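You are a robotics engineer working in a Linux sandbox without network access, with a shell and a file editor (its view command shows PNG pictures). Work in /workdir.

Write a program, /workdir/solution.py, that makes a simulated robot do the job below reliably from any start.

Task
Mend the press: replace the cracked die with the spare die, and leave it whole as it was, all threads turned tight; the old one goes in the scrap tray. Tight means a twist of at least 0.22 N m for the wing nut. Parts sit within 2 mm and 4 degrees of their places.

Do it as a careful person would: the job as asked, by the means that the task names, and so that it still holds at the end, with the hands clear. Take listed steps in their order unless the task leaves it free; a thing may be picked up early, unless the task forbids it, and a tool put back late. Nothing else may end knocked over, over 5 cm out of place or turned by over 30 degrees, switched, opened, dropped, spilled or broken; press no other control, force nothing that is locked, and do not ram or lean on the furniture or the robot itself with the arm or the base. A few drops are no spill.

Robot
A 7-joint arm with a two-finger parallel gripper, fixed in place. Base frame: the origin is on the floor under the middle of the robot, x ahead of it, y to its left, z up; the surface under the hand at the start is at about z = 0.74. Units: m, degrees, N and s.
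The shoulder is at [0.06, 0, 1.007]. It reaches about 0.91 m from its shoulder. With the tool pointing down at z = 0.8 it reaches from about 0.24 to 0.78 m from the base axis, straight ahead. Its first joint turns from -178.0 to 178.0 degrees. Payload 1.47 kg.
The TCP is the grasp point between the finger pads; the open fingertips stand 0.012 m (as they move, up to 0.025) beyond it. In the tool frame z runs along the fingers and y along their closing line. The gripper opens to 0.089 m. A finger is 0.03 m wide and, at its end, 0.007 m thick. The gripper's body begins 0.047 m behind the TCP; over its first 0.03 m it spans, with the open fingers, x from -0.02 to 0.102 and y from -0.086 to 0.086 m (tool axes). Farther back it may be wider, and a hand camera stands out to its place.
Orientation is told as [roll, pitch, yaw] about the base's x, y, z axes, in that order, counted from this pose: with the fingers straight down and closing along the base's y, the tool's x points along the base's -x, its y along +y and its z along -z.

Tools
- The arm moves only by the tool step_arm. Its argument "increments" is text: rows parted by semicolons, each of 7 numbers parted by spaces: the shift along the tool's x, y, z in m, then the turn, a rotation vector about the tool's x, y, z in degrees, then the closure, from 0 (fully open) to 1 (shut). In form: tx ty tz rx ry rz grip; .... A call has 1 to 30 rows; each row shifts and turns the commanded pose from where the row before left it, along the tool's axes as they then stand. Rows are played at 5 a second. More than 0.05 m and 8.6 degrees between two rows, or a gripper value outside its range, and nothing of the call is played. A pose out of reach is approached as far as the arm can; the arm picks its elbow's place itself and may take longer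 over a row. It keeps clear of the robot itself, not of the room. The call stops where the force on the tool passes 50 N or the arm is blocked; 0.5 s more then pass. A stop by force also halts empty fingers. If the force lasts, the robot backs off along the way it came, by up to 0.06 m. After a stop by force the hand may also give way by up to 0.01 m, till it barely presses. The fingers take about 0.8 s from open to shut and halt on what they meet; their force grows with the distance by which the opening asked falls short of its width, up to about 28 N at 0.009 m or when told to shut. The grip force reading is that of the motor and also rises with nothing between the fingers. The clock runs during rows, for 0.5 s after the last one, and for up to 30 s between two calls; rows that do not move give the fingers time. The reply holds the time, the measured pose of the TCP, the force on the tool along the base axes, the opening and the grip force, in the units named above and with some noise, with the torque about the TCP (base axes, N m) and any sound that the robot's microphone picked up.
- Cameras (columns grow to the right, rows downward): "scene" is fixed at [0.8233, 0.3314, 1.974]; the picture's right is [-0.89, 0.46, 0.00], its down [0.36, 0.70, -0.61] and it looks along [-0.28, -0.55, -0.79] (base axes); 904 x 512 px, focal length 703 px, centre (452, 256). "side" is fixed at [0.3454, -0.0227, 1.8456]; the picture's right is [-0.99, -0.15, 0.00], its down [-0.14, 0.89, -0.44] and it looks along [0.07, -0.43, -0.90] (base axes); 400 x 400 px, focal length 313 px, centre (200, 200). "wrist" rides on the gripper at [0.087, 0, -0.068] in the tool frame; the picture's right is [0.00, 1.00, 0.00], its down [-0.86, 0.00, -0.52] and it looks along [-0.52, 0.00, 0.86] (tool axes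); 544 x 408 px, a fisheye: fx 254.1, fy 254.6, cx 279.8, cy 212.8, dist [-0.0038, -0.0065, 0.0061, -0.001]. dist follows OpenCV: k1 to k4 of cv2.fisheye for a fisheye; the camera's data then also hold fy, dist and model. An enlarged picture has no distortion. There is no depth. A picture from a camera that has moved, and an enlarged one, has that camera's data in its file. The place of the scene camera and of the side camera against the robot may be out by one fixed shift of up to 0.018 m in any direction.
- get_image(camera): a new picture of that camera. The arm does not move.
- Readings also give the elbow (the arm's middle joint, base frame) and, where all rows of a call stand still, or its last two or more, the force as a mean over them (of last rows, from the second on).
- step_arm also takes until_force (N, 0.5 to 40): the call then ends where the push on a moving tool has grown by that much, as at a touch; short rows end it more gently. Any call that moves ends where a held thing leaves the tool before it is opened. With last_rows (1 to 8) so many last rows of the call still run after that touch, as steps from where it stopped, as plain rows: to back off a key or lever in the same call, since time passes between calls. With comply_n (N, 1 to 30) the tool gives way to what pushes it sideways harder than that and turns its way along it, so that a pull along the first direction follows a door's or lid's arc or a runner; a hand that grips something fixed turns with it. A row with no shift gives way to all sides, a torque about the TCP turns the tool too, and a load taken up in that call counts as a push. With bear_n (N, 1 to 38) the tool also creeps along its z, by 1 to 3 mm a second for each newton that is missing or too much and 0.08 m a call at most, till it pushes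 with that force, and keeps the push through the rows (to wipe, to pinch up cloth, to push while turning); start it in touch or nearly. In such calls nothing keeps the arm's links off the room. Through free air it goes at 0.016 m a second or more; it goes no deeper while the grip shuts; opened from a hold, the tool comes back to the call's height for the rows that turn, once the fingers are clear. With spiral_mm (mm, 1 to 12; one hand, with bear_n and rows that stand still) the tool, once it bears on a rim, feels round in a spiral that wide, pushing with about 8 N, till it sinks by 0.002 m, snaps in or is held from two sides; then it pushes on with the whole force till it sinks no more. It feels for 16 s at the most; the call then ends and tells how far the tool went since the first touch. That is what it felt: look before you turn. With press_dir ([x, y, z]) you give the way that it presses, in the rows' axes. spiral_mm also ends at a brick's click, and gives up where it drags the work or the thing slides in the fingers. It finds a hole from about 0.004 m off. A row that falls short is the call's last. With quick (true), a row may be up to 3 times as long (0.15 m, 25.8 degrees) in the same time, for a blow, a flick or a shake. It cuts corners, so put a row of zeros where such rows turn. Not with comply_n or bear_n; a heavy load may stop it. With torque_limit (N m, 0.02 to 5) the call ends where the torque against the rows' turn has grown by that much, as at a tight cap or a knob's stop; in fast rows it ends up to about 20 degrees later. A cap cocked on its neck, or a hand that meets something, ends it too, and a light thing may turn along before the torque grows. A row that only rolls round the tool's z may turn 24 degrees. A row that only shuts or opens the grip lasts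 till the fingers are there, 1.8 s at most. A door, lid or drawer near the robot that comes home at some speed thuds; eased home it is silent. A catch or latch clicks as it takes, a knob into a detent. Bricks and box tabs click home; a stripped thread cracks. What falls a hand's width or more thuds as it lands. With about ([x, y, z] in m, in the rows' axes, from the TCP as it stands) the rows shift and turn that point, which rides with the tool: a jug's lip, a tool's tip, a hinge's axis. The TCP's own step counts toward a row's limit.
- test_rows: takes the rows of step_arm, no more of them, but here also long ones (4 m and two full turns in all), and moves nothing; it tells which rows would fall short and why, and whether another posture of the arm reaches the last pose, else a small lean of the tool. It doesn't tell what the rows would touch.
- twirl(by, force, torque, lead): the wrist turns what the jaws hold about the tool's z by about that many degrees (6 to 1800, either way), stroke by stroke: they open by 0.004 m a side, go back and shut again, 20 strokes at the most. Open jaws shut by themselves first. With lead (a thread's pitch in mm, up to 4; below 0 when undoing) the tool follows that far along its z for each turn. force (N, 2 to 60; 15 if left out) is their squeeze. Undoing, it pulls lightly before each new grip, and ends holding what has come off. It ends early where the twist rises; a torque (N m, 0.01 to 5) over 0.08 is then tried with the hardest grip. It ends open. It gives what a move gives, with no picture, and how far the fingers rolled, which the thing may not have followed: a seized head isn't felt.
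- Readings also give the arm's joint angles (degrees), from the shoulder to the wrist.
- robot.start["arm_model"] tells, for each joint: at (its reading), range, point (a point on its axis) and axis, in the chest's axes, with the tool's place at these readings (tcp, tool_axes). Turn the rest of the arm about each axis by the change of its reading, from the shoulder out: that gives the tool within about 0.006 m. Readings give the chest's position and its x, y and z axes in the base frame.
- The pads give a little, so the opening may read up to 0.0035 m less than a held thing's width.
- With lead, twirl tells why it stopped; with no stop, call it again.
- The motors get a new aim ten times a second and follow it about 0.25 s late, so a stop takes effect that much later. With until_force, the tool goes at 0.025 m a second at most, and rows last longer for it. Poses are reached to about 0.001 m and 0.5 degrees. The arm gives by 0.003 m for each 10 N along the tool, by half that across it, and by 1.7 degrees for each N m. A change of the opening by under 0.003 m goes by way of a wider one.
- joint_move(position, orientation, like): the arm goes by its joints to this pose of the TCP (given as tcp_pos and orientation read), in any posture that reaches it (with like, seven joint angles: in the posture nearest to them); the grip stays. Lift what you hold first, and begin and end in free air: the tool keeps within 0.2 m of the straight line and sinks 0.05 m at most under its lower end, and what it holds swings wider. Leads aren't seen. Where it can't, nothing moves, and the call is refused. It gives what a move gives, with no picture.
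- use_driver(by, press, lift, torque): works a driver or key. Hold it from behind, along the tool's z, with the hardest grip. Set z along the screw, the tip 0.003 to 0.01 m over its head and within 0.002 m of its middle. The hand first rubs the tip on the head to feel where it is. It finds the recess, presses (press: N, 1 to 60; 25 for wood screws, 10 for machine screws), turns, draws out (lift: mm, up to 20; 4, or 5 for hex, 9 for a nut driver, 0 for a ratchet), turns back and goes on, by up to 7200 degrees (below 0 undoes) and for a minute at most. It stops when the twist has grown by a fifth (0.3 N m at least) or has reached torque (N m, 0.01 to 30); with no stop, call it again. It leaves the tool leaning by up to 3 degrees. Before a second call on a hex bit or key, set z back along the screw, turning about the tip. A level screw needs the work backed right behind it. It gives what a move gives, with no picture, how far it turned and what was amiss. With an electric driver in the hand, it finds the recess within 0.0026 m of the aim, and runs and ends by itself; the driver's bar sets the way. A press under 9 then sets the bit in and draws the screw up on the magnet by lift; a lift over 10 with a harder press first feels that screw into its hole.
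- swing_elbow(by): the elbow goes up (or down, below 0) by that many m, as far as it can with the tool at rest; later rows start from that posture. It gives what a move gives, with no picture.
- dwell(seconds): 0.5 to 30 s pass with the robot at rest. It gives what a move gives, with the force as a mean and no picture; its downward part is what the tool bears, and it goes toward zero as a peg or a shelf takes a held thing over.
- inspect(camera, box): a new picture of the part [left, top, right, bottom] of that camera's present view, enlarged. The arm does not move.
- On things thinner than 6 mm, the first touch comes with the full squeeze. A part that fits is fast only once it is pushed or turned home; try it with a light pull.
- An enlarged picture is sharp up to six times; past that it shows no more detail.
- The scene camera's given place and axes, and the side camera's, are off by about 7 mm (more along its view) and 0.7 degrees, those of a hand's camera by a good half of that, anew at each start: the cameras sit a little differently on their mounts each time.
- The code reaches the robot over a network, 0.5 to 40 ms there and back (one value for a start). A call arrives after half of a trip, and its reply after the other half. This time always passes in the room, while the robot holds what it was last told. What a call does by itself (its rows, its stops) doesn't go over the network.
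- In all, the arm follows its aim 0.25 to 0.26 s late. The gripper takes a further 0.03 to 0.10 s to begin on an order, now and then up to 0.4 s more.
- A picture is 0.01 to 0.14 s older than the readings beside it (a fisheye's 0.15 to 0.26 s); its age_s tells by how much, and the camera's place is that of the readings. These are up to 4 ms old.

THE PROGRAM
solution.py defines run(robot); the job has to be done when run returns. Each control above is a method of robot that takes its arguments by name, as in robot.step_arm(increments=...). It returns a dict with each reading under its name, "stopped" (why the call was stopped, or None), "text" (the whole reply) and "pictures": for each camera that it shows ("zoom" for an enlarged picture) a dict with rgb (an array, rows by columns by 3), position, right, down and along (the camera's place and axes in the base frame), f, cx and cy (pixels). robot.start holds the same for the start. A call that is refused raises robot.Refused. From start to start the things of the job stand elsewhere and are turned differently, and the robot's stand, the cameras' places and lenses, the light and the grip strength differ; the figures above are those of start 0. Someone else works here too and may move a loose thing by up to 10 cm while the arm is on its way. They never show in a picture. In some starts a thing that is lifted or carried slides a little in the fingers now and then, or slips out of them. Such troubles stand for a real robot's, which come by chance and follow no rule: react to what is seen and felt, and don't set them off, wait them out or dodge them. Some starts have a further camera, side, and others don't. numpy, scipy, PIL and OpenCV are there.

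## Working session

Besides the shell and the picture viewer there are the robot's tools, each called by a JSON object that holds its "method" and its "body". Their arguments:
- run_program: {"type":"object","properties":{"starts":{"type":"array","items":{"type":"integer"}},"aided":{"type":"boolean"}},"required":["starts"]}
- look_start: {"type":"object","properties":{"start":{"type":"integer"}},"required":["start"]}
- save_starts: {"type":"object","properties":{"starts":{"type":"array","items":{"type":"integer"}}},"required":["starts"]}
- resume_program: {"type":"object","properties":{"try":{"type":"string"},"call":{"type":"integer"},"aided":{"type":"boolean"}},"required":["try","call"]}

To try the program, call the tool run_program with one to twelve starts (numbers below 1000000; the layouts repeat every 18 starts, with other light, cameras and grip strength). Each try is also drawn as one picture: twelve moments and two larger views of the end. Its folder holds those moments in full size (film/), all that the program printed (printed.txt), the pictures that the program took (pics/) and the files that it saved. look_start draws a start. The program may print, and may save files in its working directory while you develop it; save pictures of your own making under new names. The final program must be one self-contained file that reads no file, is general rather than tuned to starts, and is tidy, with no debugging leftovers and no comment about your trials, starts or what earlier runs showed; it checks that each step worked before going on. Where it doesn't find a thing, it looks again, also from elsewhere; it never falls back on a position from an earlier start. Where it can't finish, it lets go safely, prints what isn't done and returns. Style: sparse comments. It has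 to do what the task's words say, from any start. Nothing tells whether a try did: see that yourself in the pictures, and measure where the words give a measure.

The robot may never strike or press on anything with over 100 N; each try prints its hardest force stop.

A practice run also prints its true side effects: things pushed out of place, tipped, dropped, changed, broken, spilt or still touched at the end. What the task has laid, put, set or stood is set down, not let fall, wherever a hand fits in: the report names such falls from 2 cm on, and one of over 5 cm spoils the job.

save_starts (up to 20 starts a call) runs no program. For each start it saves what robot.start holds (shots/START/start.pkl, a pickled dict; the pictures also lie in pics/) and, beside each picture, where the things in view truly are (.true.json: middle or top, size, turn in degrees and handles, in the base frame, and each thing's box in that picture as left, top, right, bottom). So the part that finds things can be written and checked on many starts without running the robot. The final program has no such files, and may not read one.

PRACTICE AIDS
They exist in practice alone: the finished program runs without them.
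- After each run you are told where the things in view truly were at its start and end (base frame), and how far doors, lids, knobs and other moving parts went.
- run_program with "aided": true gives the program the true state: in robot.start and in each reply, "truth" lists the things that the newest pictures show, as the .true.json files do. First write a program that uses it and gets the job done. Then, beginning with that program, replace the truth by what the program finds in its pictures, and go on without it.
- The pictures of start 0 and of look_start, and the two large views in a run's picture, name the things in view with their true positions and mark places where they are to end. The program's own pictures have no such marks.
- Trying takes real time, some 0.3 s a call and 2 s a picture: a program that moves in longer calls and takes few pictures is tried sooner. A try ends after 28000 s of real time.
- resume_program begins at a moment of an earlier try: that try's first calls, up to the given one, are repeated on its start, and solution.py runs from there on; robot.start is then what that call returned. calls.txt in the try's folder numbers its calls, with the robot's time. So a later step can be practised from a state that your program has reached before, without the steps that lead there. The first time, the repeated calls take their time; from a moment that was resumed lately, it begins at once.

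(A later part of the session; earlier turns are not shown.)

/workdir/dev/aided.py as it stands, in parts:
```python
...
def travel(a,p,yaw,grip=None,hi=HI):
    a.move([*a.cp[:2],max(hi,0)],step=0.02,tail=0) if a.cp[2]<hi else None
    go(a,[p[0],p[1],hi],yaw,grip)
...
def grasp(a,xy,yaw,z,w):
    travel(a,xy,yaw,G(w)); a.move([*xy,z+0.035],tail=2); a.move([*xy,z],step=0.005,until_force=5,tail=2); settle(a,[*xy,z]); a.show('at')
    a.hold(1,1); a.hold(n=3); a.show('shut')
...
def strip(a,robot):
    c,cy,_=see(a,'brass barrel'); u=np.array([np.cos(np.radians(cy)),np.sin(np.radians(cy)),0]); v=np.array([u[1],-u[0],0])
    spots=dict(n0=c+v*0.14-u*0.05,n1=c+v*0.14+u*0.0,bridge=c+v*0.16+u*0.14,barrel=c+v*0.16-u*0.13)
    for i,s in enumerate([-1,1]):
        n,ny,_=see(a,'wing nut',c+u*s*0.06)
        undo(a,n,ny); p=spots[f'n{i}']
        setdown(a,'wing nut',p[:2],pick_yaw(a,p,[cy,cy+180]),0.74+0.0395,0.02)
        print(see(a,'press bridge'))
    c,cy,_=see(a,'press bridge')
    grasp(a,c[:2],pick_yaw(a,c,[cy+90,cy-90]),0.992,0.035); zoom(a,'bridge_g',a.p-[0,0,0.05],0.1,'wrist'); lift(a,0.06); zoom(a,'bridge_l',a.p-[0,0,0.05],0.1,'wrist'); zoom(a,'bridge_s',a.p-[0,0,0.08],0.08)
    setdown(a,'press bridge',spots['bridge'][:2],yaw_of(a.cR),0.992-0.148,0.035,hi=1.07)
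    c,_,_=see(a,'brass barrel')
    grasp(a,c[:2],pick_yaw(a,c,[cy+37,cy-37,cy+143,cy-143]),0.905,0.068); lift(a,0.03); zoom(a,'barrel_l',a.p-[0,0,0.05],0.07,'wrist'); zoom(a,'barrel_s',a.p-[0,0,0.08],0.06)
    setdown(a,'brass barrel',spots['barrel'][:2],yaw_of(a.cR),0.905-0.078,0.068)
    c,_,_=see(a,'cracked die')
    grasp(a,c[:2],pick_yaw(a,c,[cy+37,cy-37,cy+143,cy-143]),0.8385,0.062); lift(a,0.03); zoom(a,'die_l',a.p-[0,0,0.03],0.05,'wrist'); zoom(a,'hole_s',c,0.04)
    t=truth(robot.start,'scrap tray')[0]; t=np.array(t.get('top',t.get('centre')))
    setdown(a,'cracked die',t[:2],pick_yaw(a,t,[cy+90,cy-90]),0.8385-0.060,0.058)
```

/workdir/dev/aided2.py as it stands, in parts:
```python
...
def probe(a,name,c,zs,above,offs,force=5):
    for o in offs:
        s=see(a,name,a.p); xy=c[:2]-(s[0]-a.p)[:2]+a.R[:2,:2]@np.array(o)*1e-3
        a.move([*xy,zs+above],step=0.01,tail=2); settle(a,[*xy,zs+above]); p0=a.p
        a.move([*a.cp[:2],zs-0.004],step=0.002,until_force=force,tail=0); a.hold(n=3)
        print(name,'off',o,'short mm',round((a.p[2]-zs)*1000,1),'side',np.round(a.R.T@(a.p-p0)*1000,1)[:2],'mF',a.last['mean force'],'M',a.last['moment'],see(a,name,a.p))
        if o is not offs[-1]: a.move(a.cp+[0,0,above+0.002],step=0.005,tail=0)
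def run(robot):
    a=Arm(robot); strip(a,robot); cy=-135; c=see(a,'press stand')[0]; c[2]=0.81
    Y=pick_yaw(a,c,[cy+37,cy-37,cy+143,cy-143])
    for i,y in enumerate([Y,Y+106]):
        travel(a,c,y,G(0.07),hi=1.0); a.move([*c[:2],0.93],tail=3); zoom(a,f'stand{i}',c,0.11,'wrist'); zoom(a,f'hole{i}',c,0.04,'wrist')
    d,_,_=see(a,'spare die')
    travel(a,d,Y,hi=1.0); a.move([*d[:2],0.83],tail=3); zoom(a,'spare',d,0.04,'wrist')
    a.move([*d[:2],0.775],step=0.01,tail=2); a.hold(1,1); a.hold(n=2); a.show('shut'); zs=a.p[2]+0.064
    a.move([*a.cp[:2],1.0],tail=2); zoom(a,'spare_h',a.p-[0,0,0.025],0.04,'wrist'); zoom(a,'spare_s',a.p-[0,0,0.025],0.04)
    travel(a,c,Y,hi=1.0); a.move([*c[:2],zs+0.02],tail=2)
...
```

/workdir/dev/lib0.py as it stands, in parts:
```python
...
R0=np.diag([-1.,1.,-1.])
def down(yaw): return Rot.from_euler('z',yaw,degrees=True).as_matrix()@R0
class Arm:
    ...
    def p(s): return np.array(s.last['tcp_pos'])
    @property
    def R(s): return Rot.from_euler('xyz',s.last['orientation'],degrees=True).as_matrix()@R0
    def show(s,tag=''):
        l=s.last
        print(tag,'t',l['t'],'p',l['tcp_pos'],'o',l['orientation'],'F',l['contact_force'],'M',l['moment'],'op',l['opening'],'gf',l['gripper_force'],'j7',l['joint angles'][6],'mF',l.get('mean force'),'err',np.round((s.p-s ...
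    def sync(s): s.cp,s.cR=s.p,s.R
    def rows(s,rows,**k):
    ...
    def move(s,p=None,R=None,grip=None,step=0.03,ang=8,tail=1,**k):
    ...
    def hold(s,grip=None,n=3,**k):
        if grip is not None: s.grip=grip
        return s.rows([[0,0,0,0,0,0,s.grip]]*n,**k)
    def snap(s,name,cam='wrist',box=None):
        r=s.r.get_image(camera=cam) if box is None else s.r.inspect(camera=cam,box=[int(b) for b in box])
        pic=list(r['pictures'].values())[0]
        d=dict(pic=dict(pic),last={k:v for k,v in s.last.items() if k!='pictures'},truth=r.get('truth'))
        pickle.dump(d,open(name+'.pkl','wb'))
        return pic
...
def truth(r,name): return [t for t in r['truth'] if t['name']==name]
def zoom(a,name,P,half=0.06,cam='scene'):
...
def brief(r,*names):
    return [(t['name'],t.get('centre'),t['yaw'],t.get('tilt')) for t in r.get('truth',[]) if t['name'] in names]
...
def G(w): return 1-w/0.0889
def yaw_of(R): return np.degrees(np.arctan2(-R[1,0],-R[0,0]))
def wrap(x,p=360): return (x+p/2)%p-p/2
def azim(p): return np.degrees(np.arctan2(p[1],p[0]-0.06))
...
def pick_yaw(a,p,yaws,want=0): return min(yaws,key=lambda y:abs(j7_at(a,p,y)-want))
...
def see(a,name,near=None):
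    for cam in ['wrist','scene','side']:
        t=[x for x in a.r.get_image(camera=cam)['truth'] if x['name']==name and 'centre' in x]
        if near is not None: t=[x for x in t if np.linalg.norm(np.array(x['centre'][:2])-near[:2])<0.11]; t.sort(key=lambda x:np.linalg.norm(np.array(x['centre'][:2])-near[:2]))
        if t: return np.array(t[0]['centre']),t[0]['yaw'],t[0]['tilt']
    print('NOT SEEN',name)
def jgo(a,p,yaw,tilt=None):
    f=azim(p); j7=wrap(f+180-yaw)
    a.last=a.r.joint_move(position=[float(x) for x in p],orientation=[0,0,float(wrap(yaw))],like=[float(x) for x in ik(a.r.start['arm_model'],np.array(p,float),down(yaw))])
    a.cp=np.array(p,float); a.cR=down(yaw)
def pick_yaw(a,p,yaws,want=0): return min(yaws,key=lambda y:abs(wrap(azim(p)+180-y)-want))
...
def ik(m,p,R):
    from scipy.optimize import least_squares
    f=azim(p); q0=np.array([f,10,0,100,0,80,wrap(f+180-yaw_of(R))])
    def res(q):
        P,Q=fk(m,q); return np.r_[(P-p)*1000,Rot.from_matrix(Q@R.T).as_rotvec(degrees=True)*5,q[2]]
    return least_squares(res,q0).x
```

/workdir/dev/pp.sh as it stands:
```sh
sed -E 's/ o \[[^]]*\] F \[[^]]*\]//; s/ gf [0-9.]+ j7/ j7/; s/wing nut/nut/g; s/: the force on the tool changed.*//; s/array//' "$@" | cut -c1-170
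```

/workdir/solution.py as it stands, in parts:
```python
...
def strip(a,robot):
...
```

View /tmp/a.png

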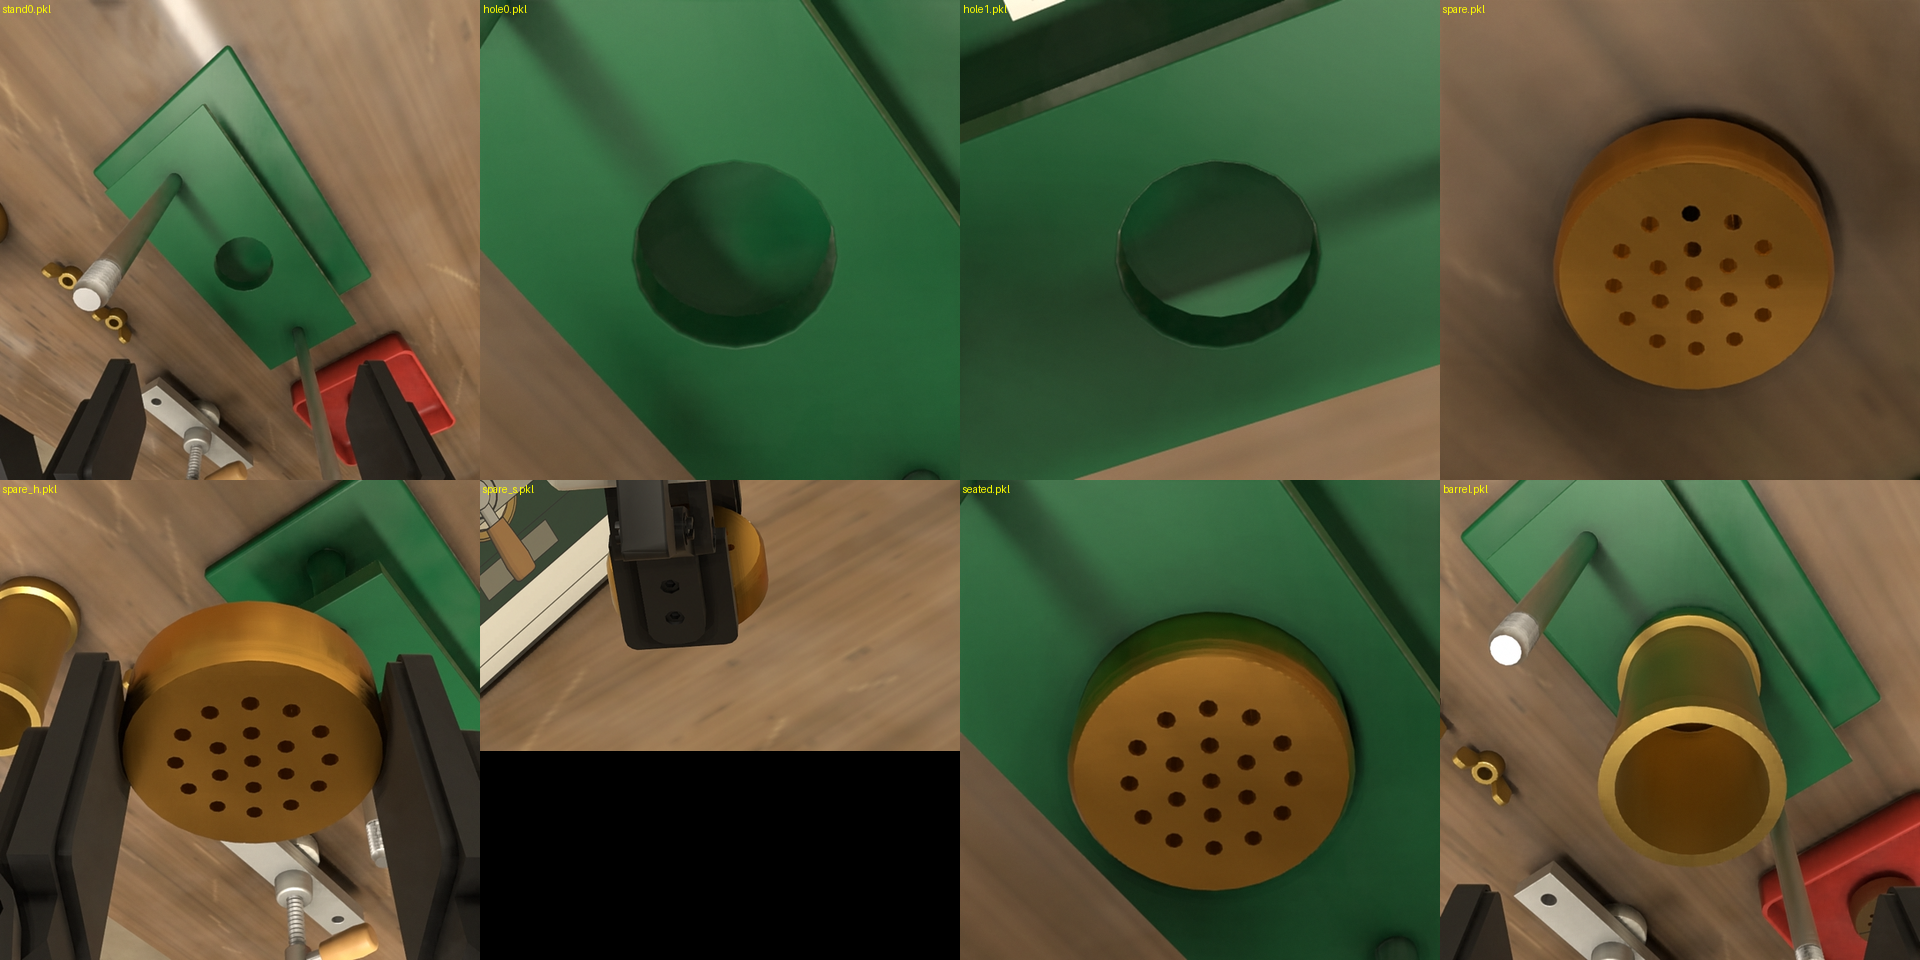

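```bash
cd /workdir; cat dev/lib0.py dev/aided.py dev/aided2.py - > solution.py <<'E'
def run(robot):
    robot.start=robot.dwell(seconds=0.5)
    import pickle
    robot.start['arm_model']=ARM
    a=Arm(robot); a.grip=1; c=np.array([0.438,-0.375,0.81]); zs=0.9915; name='press bridge'; Y=yaw_of(a.R)
    for o in [(2.5,0),(0,1.5),(-1.5,-1.5),(0,0)]:
        s=see(a,name,a.p); xy=c[:2]-(s[0]-a.p)[:2]+a.R[:2,:2]@np.array(o)*1e-3
        a.move([*xy,zs+0.03],down(Y),step=0.01,tail=2); p0=a.p
        a.move([*a.cp[:2],zs-0.004],step=0.003,until_force=4,tail=0)
        print(name,o,'short',round((a.p[2]-zs)*1000,1))
        for k in range(3):
            if a.p[2]-zs<0.0015: break
            t=a.last['t']; a.rows([[0]*6+[1]]*3,bear_n=8,spiral_mm=4)
            print('   spiral',round(a.last['t']-t,1),'short',round((a.p[2]-zs)*1000,1),np.round(a.R.T@(a.p-p0)*1000,1)[:2],a.last.get('mean force'),a.last['text'].split('1.0]]')[-1].replace('\n','|'))
        print('   ',brief(robot.get_image(camera='wrist'),name,'press stand','brass barrel'))
        if o!=(0,0): a.move(a.cp+[0,0,0.032],step=0.005,tail=0)
    a.hold(G(0.035),1); a.move([*c[:2],1.06],tail=3); b=see(a,'press bridge'); print(b); c=b[0]
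    n,ny,_=see(a,'wing nut',np.array([0.39,-0.22,0.75])); s=c+0.06*np.array([0.7071,0.7071,0])
    y=pick_yaw(a,s,[ny,ny+180],-90)
    grasp(a,n[:2],y,0.7785,0.02); zs=a.p[2]+0.178
    travel(a,s,y)
    probe(a,'wing nut',s,zs,0.017,[(3,0),(2,0),(0,1.5),(0,0)],force=2)
    for k in range(18):
        if k<2: a.rows([[0,0,0,0,0,15,1]]*12,bear_n=4); a.hold(n=2)
        else: a.rows([[0,0,0,0,0,22.5 if k<9 else 10,1]]*(8 if k<9 else 18),torque_limit=0.15)
        st=a.last['stopped']; a.show(f'on {k}')
        if k<2:
            a.rows([[0,0,-0.003,0,0,0,1]]+[[0]*6+[1]]*3); a.show('pull'); a.rows([[0,0,0.003,0,0,0,1]]); print(see(a,'wing nut',s))
        if st and k>3: break
        g=G(0.02); a.grip=g; z=a.p[2]
        a.rows([[0]*6+[g],[0,0,-0.012,0,0,0,g],[0]*6+[g]]); jgo(a,[s[0],s[1],z+0.012],y); a.move([s[0],s[1],max(z-0.0007,0.9572)],step=0.008); a.hold(1,1)
    for k in range(14):
        m=np.mean([robot.dwell(seconds=0.5)['moment'][2] for _ in range(3)]); print('  M',round(m,3),a.last['orientation'],a.last['opening'])
        if m>0.33: break
        a.rows([[0,0,0,0,0,2,1]])
    a.hold(G(0.02),1); a.move(a.cp+[0,0,0.05]); print(see(a,'wing nut',s),see(a,'press stand'))
E
python3 -c "
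import pickle;print('ARM=',pickle.load(open('shots/13/start.pkl','rb'))['arm_model'])" >> solution.py
```

```text
(no output)
```

{"method": "resume_program", "body": {"try": "015_start13", "call": 329, "aided": true}}

```text
start 13: the program ran to its end; ended at 834 s after 213 calls; force stops 0; side effects: none; picture: runs/016_start13/film.png
truly, at the start (base frame, m): spare die middle [0.582, -0.272, 0.751], turned -110.0 degrees; brass barrel middle [0.438, -0.375, 0.862], turned -135.0 degrees; press bridge middle [0.438, -0.375, 0.936], turned -135.0 degrees; wing nut middle [0.481, -0.332, 0.929], turned -135.0 degrees; wing nut middle [0.396, -0.417, 0.929], turned -135.0 degrees; scrap tray top [0.279, -0.527, 0.744], turned -135.0 degrees; scrap tray middle [0.279, -0.527, 0.755], turned -135.0 degrees; press stand middle [0.438, -0.375, 0.836], turned -135.0 degrees
truly, at the end (base frame, m): spare die middle [0.438, -0.375, 0.815], turned -110.0 degrees; brass barrel middle [0.438, -0.375, 0.862], turned -134.0 degrees; press bridge middle [0.439, -0.374, 0.938], turned -134.0 degrees; wing nut middle [0.481, -0.332, 0.927], turned 58.0 degrees; wing nut middle [0.339, -0.276, 0.751], turned 45.0 degrees; cracked die middle [0.279, -0.528, 0.755], turned 172.0 degrees; scrap tray top [0.279, -0.527, 0.744], turned -135.0 degrees; press stand middle [0.438, -0.375, 0.836], turned -135.0 degrees; scrap tray middle [0.279, -0.527, 0.755], turned -135.0 degrees; leaflet middle [0.845, -0.431, 0.873], turned -118.0 degrees
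3324, 0.96] o [0.1, -0.1, 45.1] F [0.8, -1.1, -2.3] M [-0.03, -0.06, -0.01] op 0.0041 gf 25.8 j7 93.1 mF None err [ 0.1  0.2 -1.1] 
on 3 t 666.5 p [0.4814, -0.3314, 0.9593] o [0.0, -0.3, 44.8] F [2.6, 2.2, -0.1] M [0.02, 0.01, 0.01] op 0.0039 gf 25.4 j7 93.6 mF None err [1.  1.2 0. ] 
on 4 t 676.3 p [0.4807, -0.3323, 0.9585] o [0.1, -0.1, 45.0] F [-1.3, 3.3, 1.3] M [0.01, 0.02, 0.01] op 0.0038 gf 26.1 j7 92.8 mF None err [ 0.3  0.3 -0.1] 
on 5 t 686.2 p [0.4805, -0.3323, 0.958] o [0.0, 0.0, 44.9] F [-1.2, 0.5, 0.3] M [0.0, 0.03, 0.03] op 0.004 gf 25.7 j7 93.3 mF None err [0.1 0.3 0.2] 
on 6 t 696.1 p [0.481, -0.3316, 0.9573] o [0.0, -0.2, 44.9] F [1.6, 2.3, 0.1] M [0.0, 0.01, 0.0] op 0.0039 gf 26.0 j7 93.3 mF None err [0.6 1.  0. ] 
on 7 t 706.0 p [0.4813, -0.3315, 0.9565] o [-0.2, 0.1, 44.8] F [2.8, 1.9, 0.4] M [0.0, -0.03, 0.03] op 0.0042 gf 25.7 j7 93.3 mF None err [ 0.9  1.1 -0.7] 
on 8 t 715.9 p [0.4809, -0.3318, 0.9566] o [0.2, 0.0, 44.6] F [0.4, 2.7, 0.3] M [0.02, 0.01, 0.04] op 0.0041 gf 25.9 j7 93.6 mF None err [ 0.5  0.8 -0.6] 
on 9 t 728.1 p [0.4811, -0.3319, 0.9559] o [0.2, 0.0, 44.7] F [0.7, 2.8, -2.2] M [0.01, -0.04, 0.03] op 0.0043 gf 26.1 j7 93.8 mF None err [ 0.7  0.7 -1.3] 
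on 10 t 740.0 p [0.4812, -0.3318, 0.956] o [0.0, -0.2, 44.9] F [0.9, 2.0, -0.3] M [0.04, -0.01, 0.01] op 0.0042 gf 26.4 j7 92.8 mF None err [ 0.8  0.8 -1.2] 
on 11 t 752.2 p [0.481, -0.3319, 0.9568] o [-0.1, -0.2, 44.9] F [2.2, -0.6, 0.3] M [-0.01, -0.03, 0.05] op 0.0041 gf 25.6 j7 93.3 mF None err [ 0.6  0.7 -0.4] 
on 12 t 764.1 p [0.4807, -0.3323, 0.9562] o [0.1, -0.1, 45.0] F [-1.3, 2.0, 1.1] M [-0.01, 0.02, 0.05] op 0.004 gf 26.4 j7 93.4 mF None err [ 0.3  0.3 -1. ] 
on 13 t 777.0 p [0.4806, -0.3324, 0.9557] o [0.0, -0.2, 85.8] F [-0.4, -0.6, -0.5] M [0.07, 0.02, -0.06] op 0.004 gf 25.7 j7 52.7 mF None err [0. 0. 0.] stopped in row 16: the torque grew by the amount asked; the commanded pose is now the measured one
  M -0.04 [0.0, -0.2, 85.8] 0.004
  M 0.03 [0.0, -0.2, 83.9] 0.004
  M 0.037 [0.0, -0.2, 81.8] 0.004
  M 0.053 [0.0, -0.2, 79.8] 0.004
  M 0.047 [0.0, -0.2, 77.9] 0.004
  M 0.057 [0.0, -0.2, 75.9] 0.004
  M 0.037 [0.0, -0.2, 73.8] 0.004
  M 0.04 [0.0, -0.2, 71.9] 0.004
  M 0.06 [0.0, -0.2, 69.8] 0.004
  M 0.03 [0.0, -0.2, 67.9] 0.004
  M 0.043 [0.1, -0.2, 65.8] 0.004
  M 0.053 [0.0, -0.2, 63.9] 0.004
  M 0.06 [-0.2, -0.2, 62.0] 0.004
  M 0.037 [-0.2, -0.2, 60.0] 0.004
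(array([ 0.481, -0.332,  0.927]), 58.0, 0) (array([ 0.438, -0.375,  0.836]), -135.0, 0)
```

```bash
cd /workdir; sed -E 's/ F \[[^]]*\]//; s/ gf [0-9.]+ j7/ j7/; s/wing nut/nut/g; s/array//' runs/016*/printed.txt | cut -c1-330 | head -42
```

```text
press bridge (2.5, 0) short 25.1
   spiral 11.5 short 1.0 [3.4 3.1] [-0.09, -0.27, 3.77] |stopped in row 3: it sank and bears again, or is held from two sides; the commanded pose is now the measured one
    [('brass barrel', [0.437, -0.374, 0.862], -134.0, 1), ('press bridge', [0.44, -0.377, 0.939], -135.0, 7), ('press stand', [0.438, -0.375, 0.836], -135.0, 0)]
press bridge (0, 1.5) short 24.3
   spiral 17.2 short 16.2 [ -1.  -10.9] [1.91, 1.72, 4.6] 
   spiral 11.9 short 9.8 [  4.8 -13.7] [0.64, 0.06, 4.78] |stopped in row 3: it sank and bears again, or is held from two sides; the commanded pose is now the measured one
   spiral 2.9 short 2.3 [  5.  -11.8] [-0.92, -0.03, 2.57] |stopped in row 3: it sank and bears again, or is held from two sides; the commanded pose is now the measured one
    [('brass barrel', [0.437, -0.375, 0.862], -134.0, 1), ('press bridge', [0.442, -0.375, 0.943], -135.0, 9), ('press stand', [0.438, -0.375, 0.836], -135.0, 0)]
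press bridge (-1.5, -1.5) short 21.5
   spiral 12.8 short -3.5 [-3.9  1.8] [1.34, 1.35, 3.72] |stopped in row 3: it sank and bears again, or is held from two sides; the commanded pose is now the measured one
    [('brass barrel', [0.438, -0.375, 0.862], -134.0, 0), ('press bridge', [0.438, -0.373, 0.937], -135.0, 2), ('press stand', [0.438, -0.375, 0.836], -135.0, 0)]
press bridge (0, 0) short 20.8
   spiral 17.1 short 12.2 [ 5.1 10.8] [-1.59, -1.8, 4.62] 
   spiral 16.7 short 7.5 [-4.  12.9] [-0.4, -0.38, 4.89] 
   spiral 7.0 short -6.3 [-0.9  7.5] [-0.17, 2.42, 3.89] |stopped in row 3: it sank and bears again, or is held from two sides; the commanded pose is now the measured one
    [('brass barrel', [0.439, -0.375, 0.862], -135.0, 0), ('press bridge', [0.437, -0.376, 0.938], -135.0, 3), ('press stand', [0.438, -0.375, 0.836], -135.0, 0)]
(([ 0.438, -0.375,  0.936]), -135.0, 0)
at t 586.7 p [0.375, -0.2414, 0.7785] o [0.1, -0.1, -135.0] M [0.01, 0.0, -0.03] op 0.0193 j7 -83.1 mF None err [-0.2 -0.3  0. ] 
shut t 589.0 p [0.375, -0.2414, 0.7786] o [0.1, -0.1, -135.0] M [-0.03, -0.01, 0.01] op 0.0039 j7 -83.0 mF [0.1, -0.04, 0.09] err [-0.2 -0.3  0.1] 
nut off (3, 0) short mm 13.0 side [0.9 1.2] mF [-0.42, -0.34, 0.22] M [-0.02, -0.02, 0.0] (([ 0.484, -0.331,  0.942]), 45.0, 0)
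nut off (2, 0) short mm 12.2 side [0.1 0.6] mF [0.24, -0.14, -0.17] M [-0.01, 0.02, 0.02] (([ 0.481, -0.332,  0.941]), 45.0, 0)
nut off (0, 1.5) short mm 12.9 side [-1.  -0.3] mF [0.11, -0.09, 0.43] M [0.03, 0.01, 0.01] (([ 0.48 , -0.334,  0.942]), 45.0, 0)
nut off (0, 0) short mm 7.5 side [-0.1 -0.4] mF [-0.19, 0.0, 0.1] M [0.02, -0.02, -0.02] (([ 0.481, -0.332,  0.936]), 45.0, 0)
on 0 t 628.9 p [0.4808, -0.3319, 0.9634] o [-0.1, -0.1, 44.9] M [0.02, 0.02, 0.01] op 0.0039 j7 92.9 mF [0.36, 2.08, 3.42] err [-0.1  0.   0. ] 
pull t 630.2 p [0.4809, -0.3319, 0.9634] o [0.0, 0.0, 44.9] M [-0.03, -0.01, -0.02] op 0.0039 j7 92.9 mF [0.62, 0.56, -0.23] err [ 0.  0. -3.] 
(([ 0.481, -0.332,  0.936]), -135.0, 0)
on 1 t 642.8 p [0.481, -0.332, 0.9618] o [0.0, -0.2, 44.8] M [0.06, 0.06, 0.03] op 0.0039 j7 93.2 mF [-2.04, 3.33, 3.44] err [0. 0. 0.] 
pull t 644.1 p [0.481, -0.3321, 0.9618] o [0.1, -0.2, 44.7] M [0.05, 0.03, -0.03] op 0.0039 j7 93.2 mF [-0.63, 2.63, -0.43] err [ 0.  -0.1 -3. ] 
(([ 0.481, -0.332,  0.935]), 45.0, 0)
on 2 t 655.9 p [0.4805, -0.3324, 0.96] o [0.1, -0.1, 45.1] M [-0.03, -0.06, -0.01] op 0.0041 j7 93.1 mF None err [ 0.1  0.2 -1.1] 
on 3 t 666.5 p [0.4814, -0.3314, 0.9593] o [0.0, -0.3, 44.8] M [0.02, 0.01, 0.01] op 0.0039 j7 93.6 mF None err [1.  1.2 0. ] 
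on 4 t 676.3 p [0.4807, -0.3323, 0.9585] o [0.1, -0.1, 45.0] M [0.01, 0.02, 0.01] op 0.0038 j7 92.8 mF None err [ 0.3  0.3 -0.1] 
on 5 t 686.2 p [0.4805, -0.3323, 0.958] o [0.0, 0.0, 44.9] M [0.0, 0.03, 0.03] op 0.004 j7 93.3 mF None err [0.1 0.3 0.2] 
on 6 t 696.1 p [0.481, -0.3316, 0.9573] o [0.0, -0.2, 44.9] M [0.0, 0.01, 0.0] op 0.0039 j7 93.3 mF None err [0.6 1.  0. ] 
on 7 t 706.0 p [0.4813, -0.3315, 0.9565] o [-0.2, 0.1, 44.8] M [0.0, -0.03, 0.03] op 0.0042 j7 93.3 mF None err [ 0.9  1.1 -0.7] 
on 8 t 715.9 p [0.4809, -0.3318, 0.9566] o [0.2, 0.0, 44.6] M [0.02, 0.01, 0.04] op 0.0041 j7 93.6 mF None err [ 0.5  0.8 -0.6] 
on 9 t 728.1 p [0.4811, -0.3319, 0.9559] o [0.2, 0.0, 44.7] M [0.01, -0.04, 0.03] op 0.0043 j7 93.8 mF None err [ 0.7  0.7 -1.3] 
on 10 t 740.0 p [0.4812, -0.3318, 0.956] o [0.0, -0.2, 44.9] M [0.04, -0.01, 0.01] op 0.0042 j7 92.8 mF None err [ 0.8  0.8 -1.2] 
on 11 t 752.2 p [0.481, -0.3319, 0.9568] o [-0.1, -0.2, 44.9] M [-0.01, -0.03, 0.05] op 0.0041 j7 93.3 mF None err [ 0.6  0.7 -0.4] 
on 12 t 764.1 p [0.4807, -0.3323, 0.9562] o [0.1, -0.1, 45.0] M [-0.01, 0.02, 0.05] op 0.004 j7 93.4 mF None err [ 0.3  0.3 -1. ] 
on 13 t 777.0 p [0.4806, -0.3324, 0.9557] o [0.0, -0.2, 85.8] M [0.07, 0.02, -0.06] op 0.004 j7 52.7 mF None err [0. 0. 0.] stopped in row 16: the torque grew by the amount asked; the commanded pose is now the measured one
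  M -0.04 [0.0, -0.2, 85.8] 0.004
```

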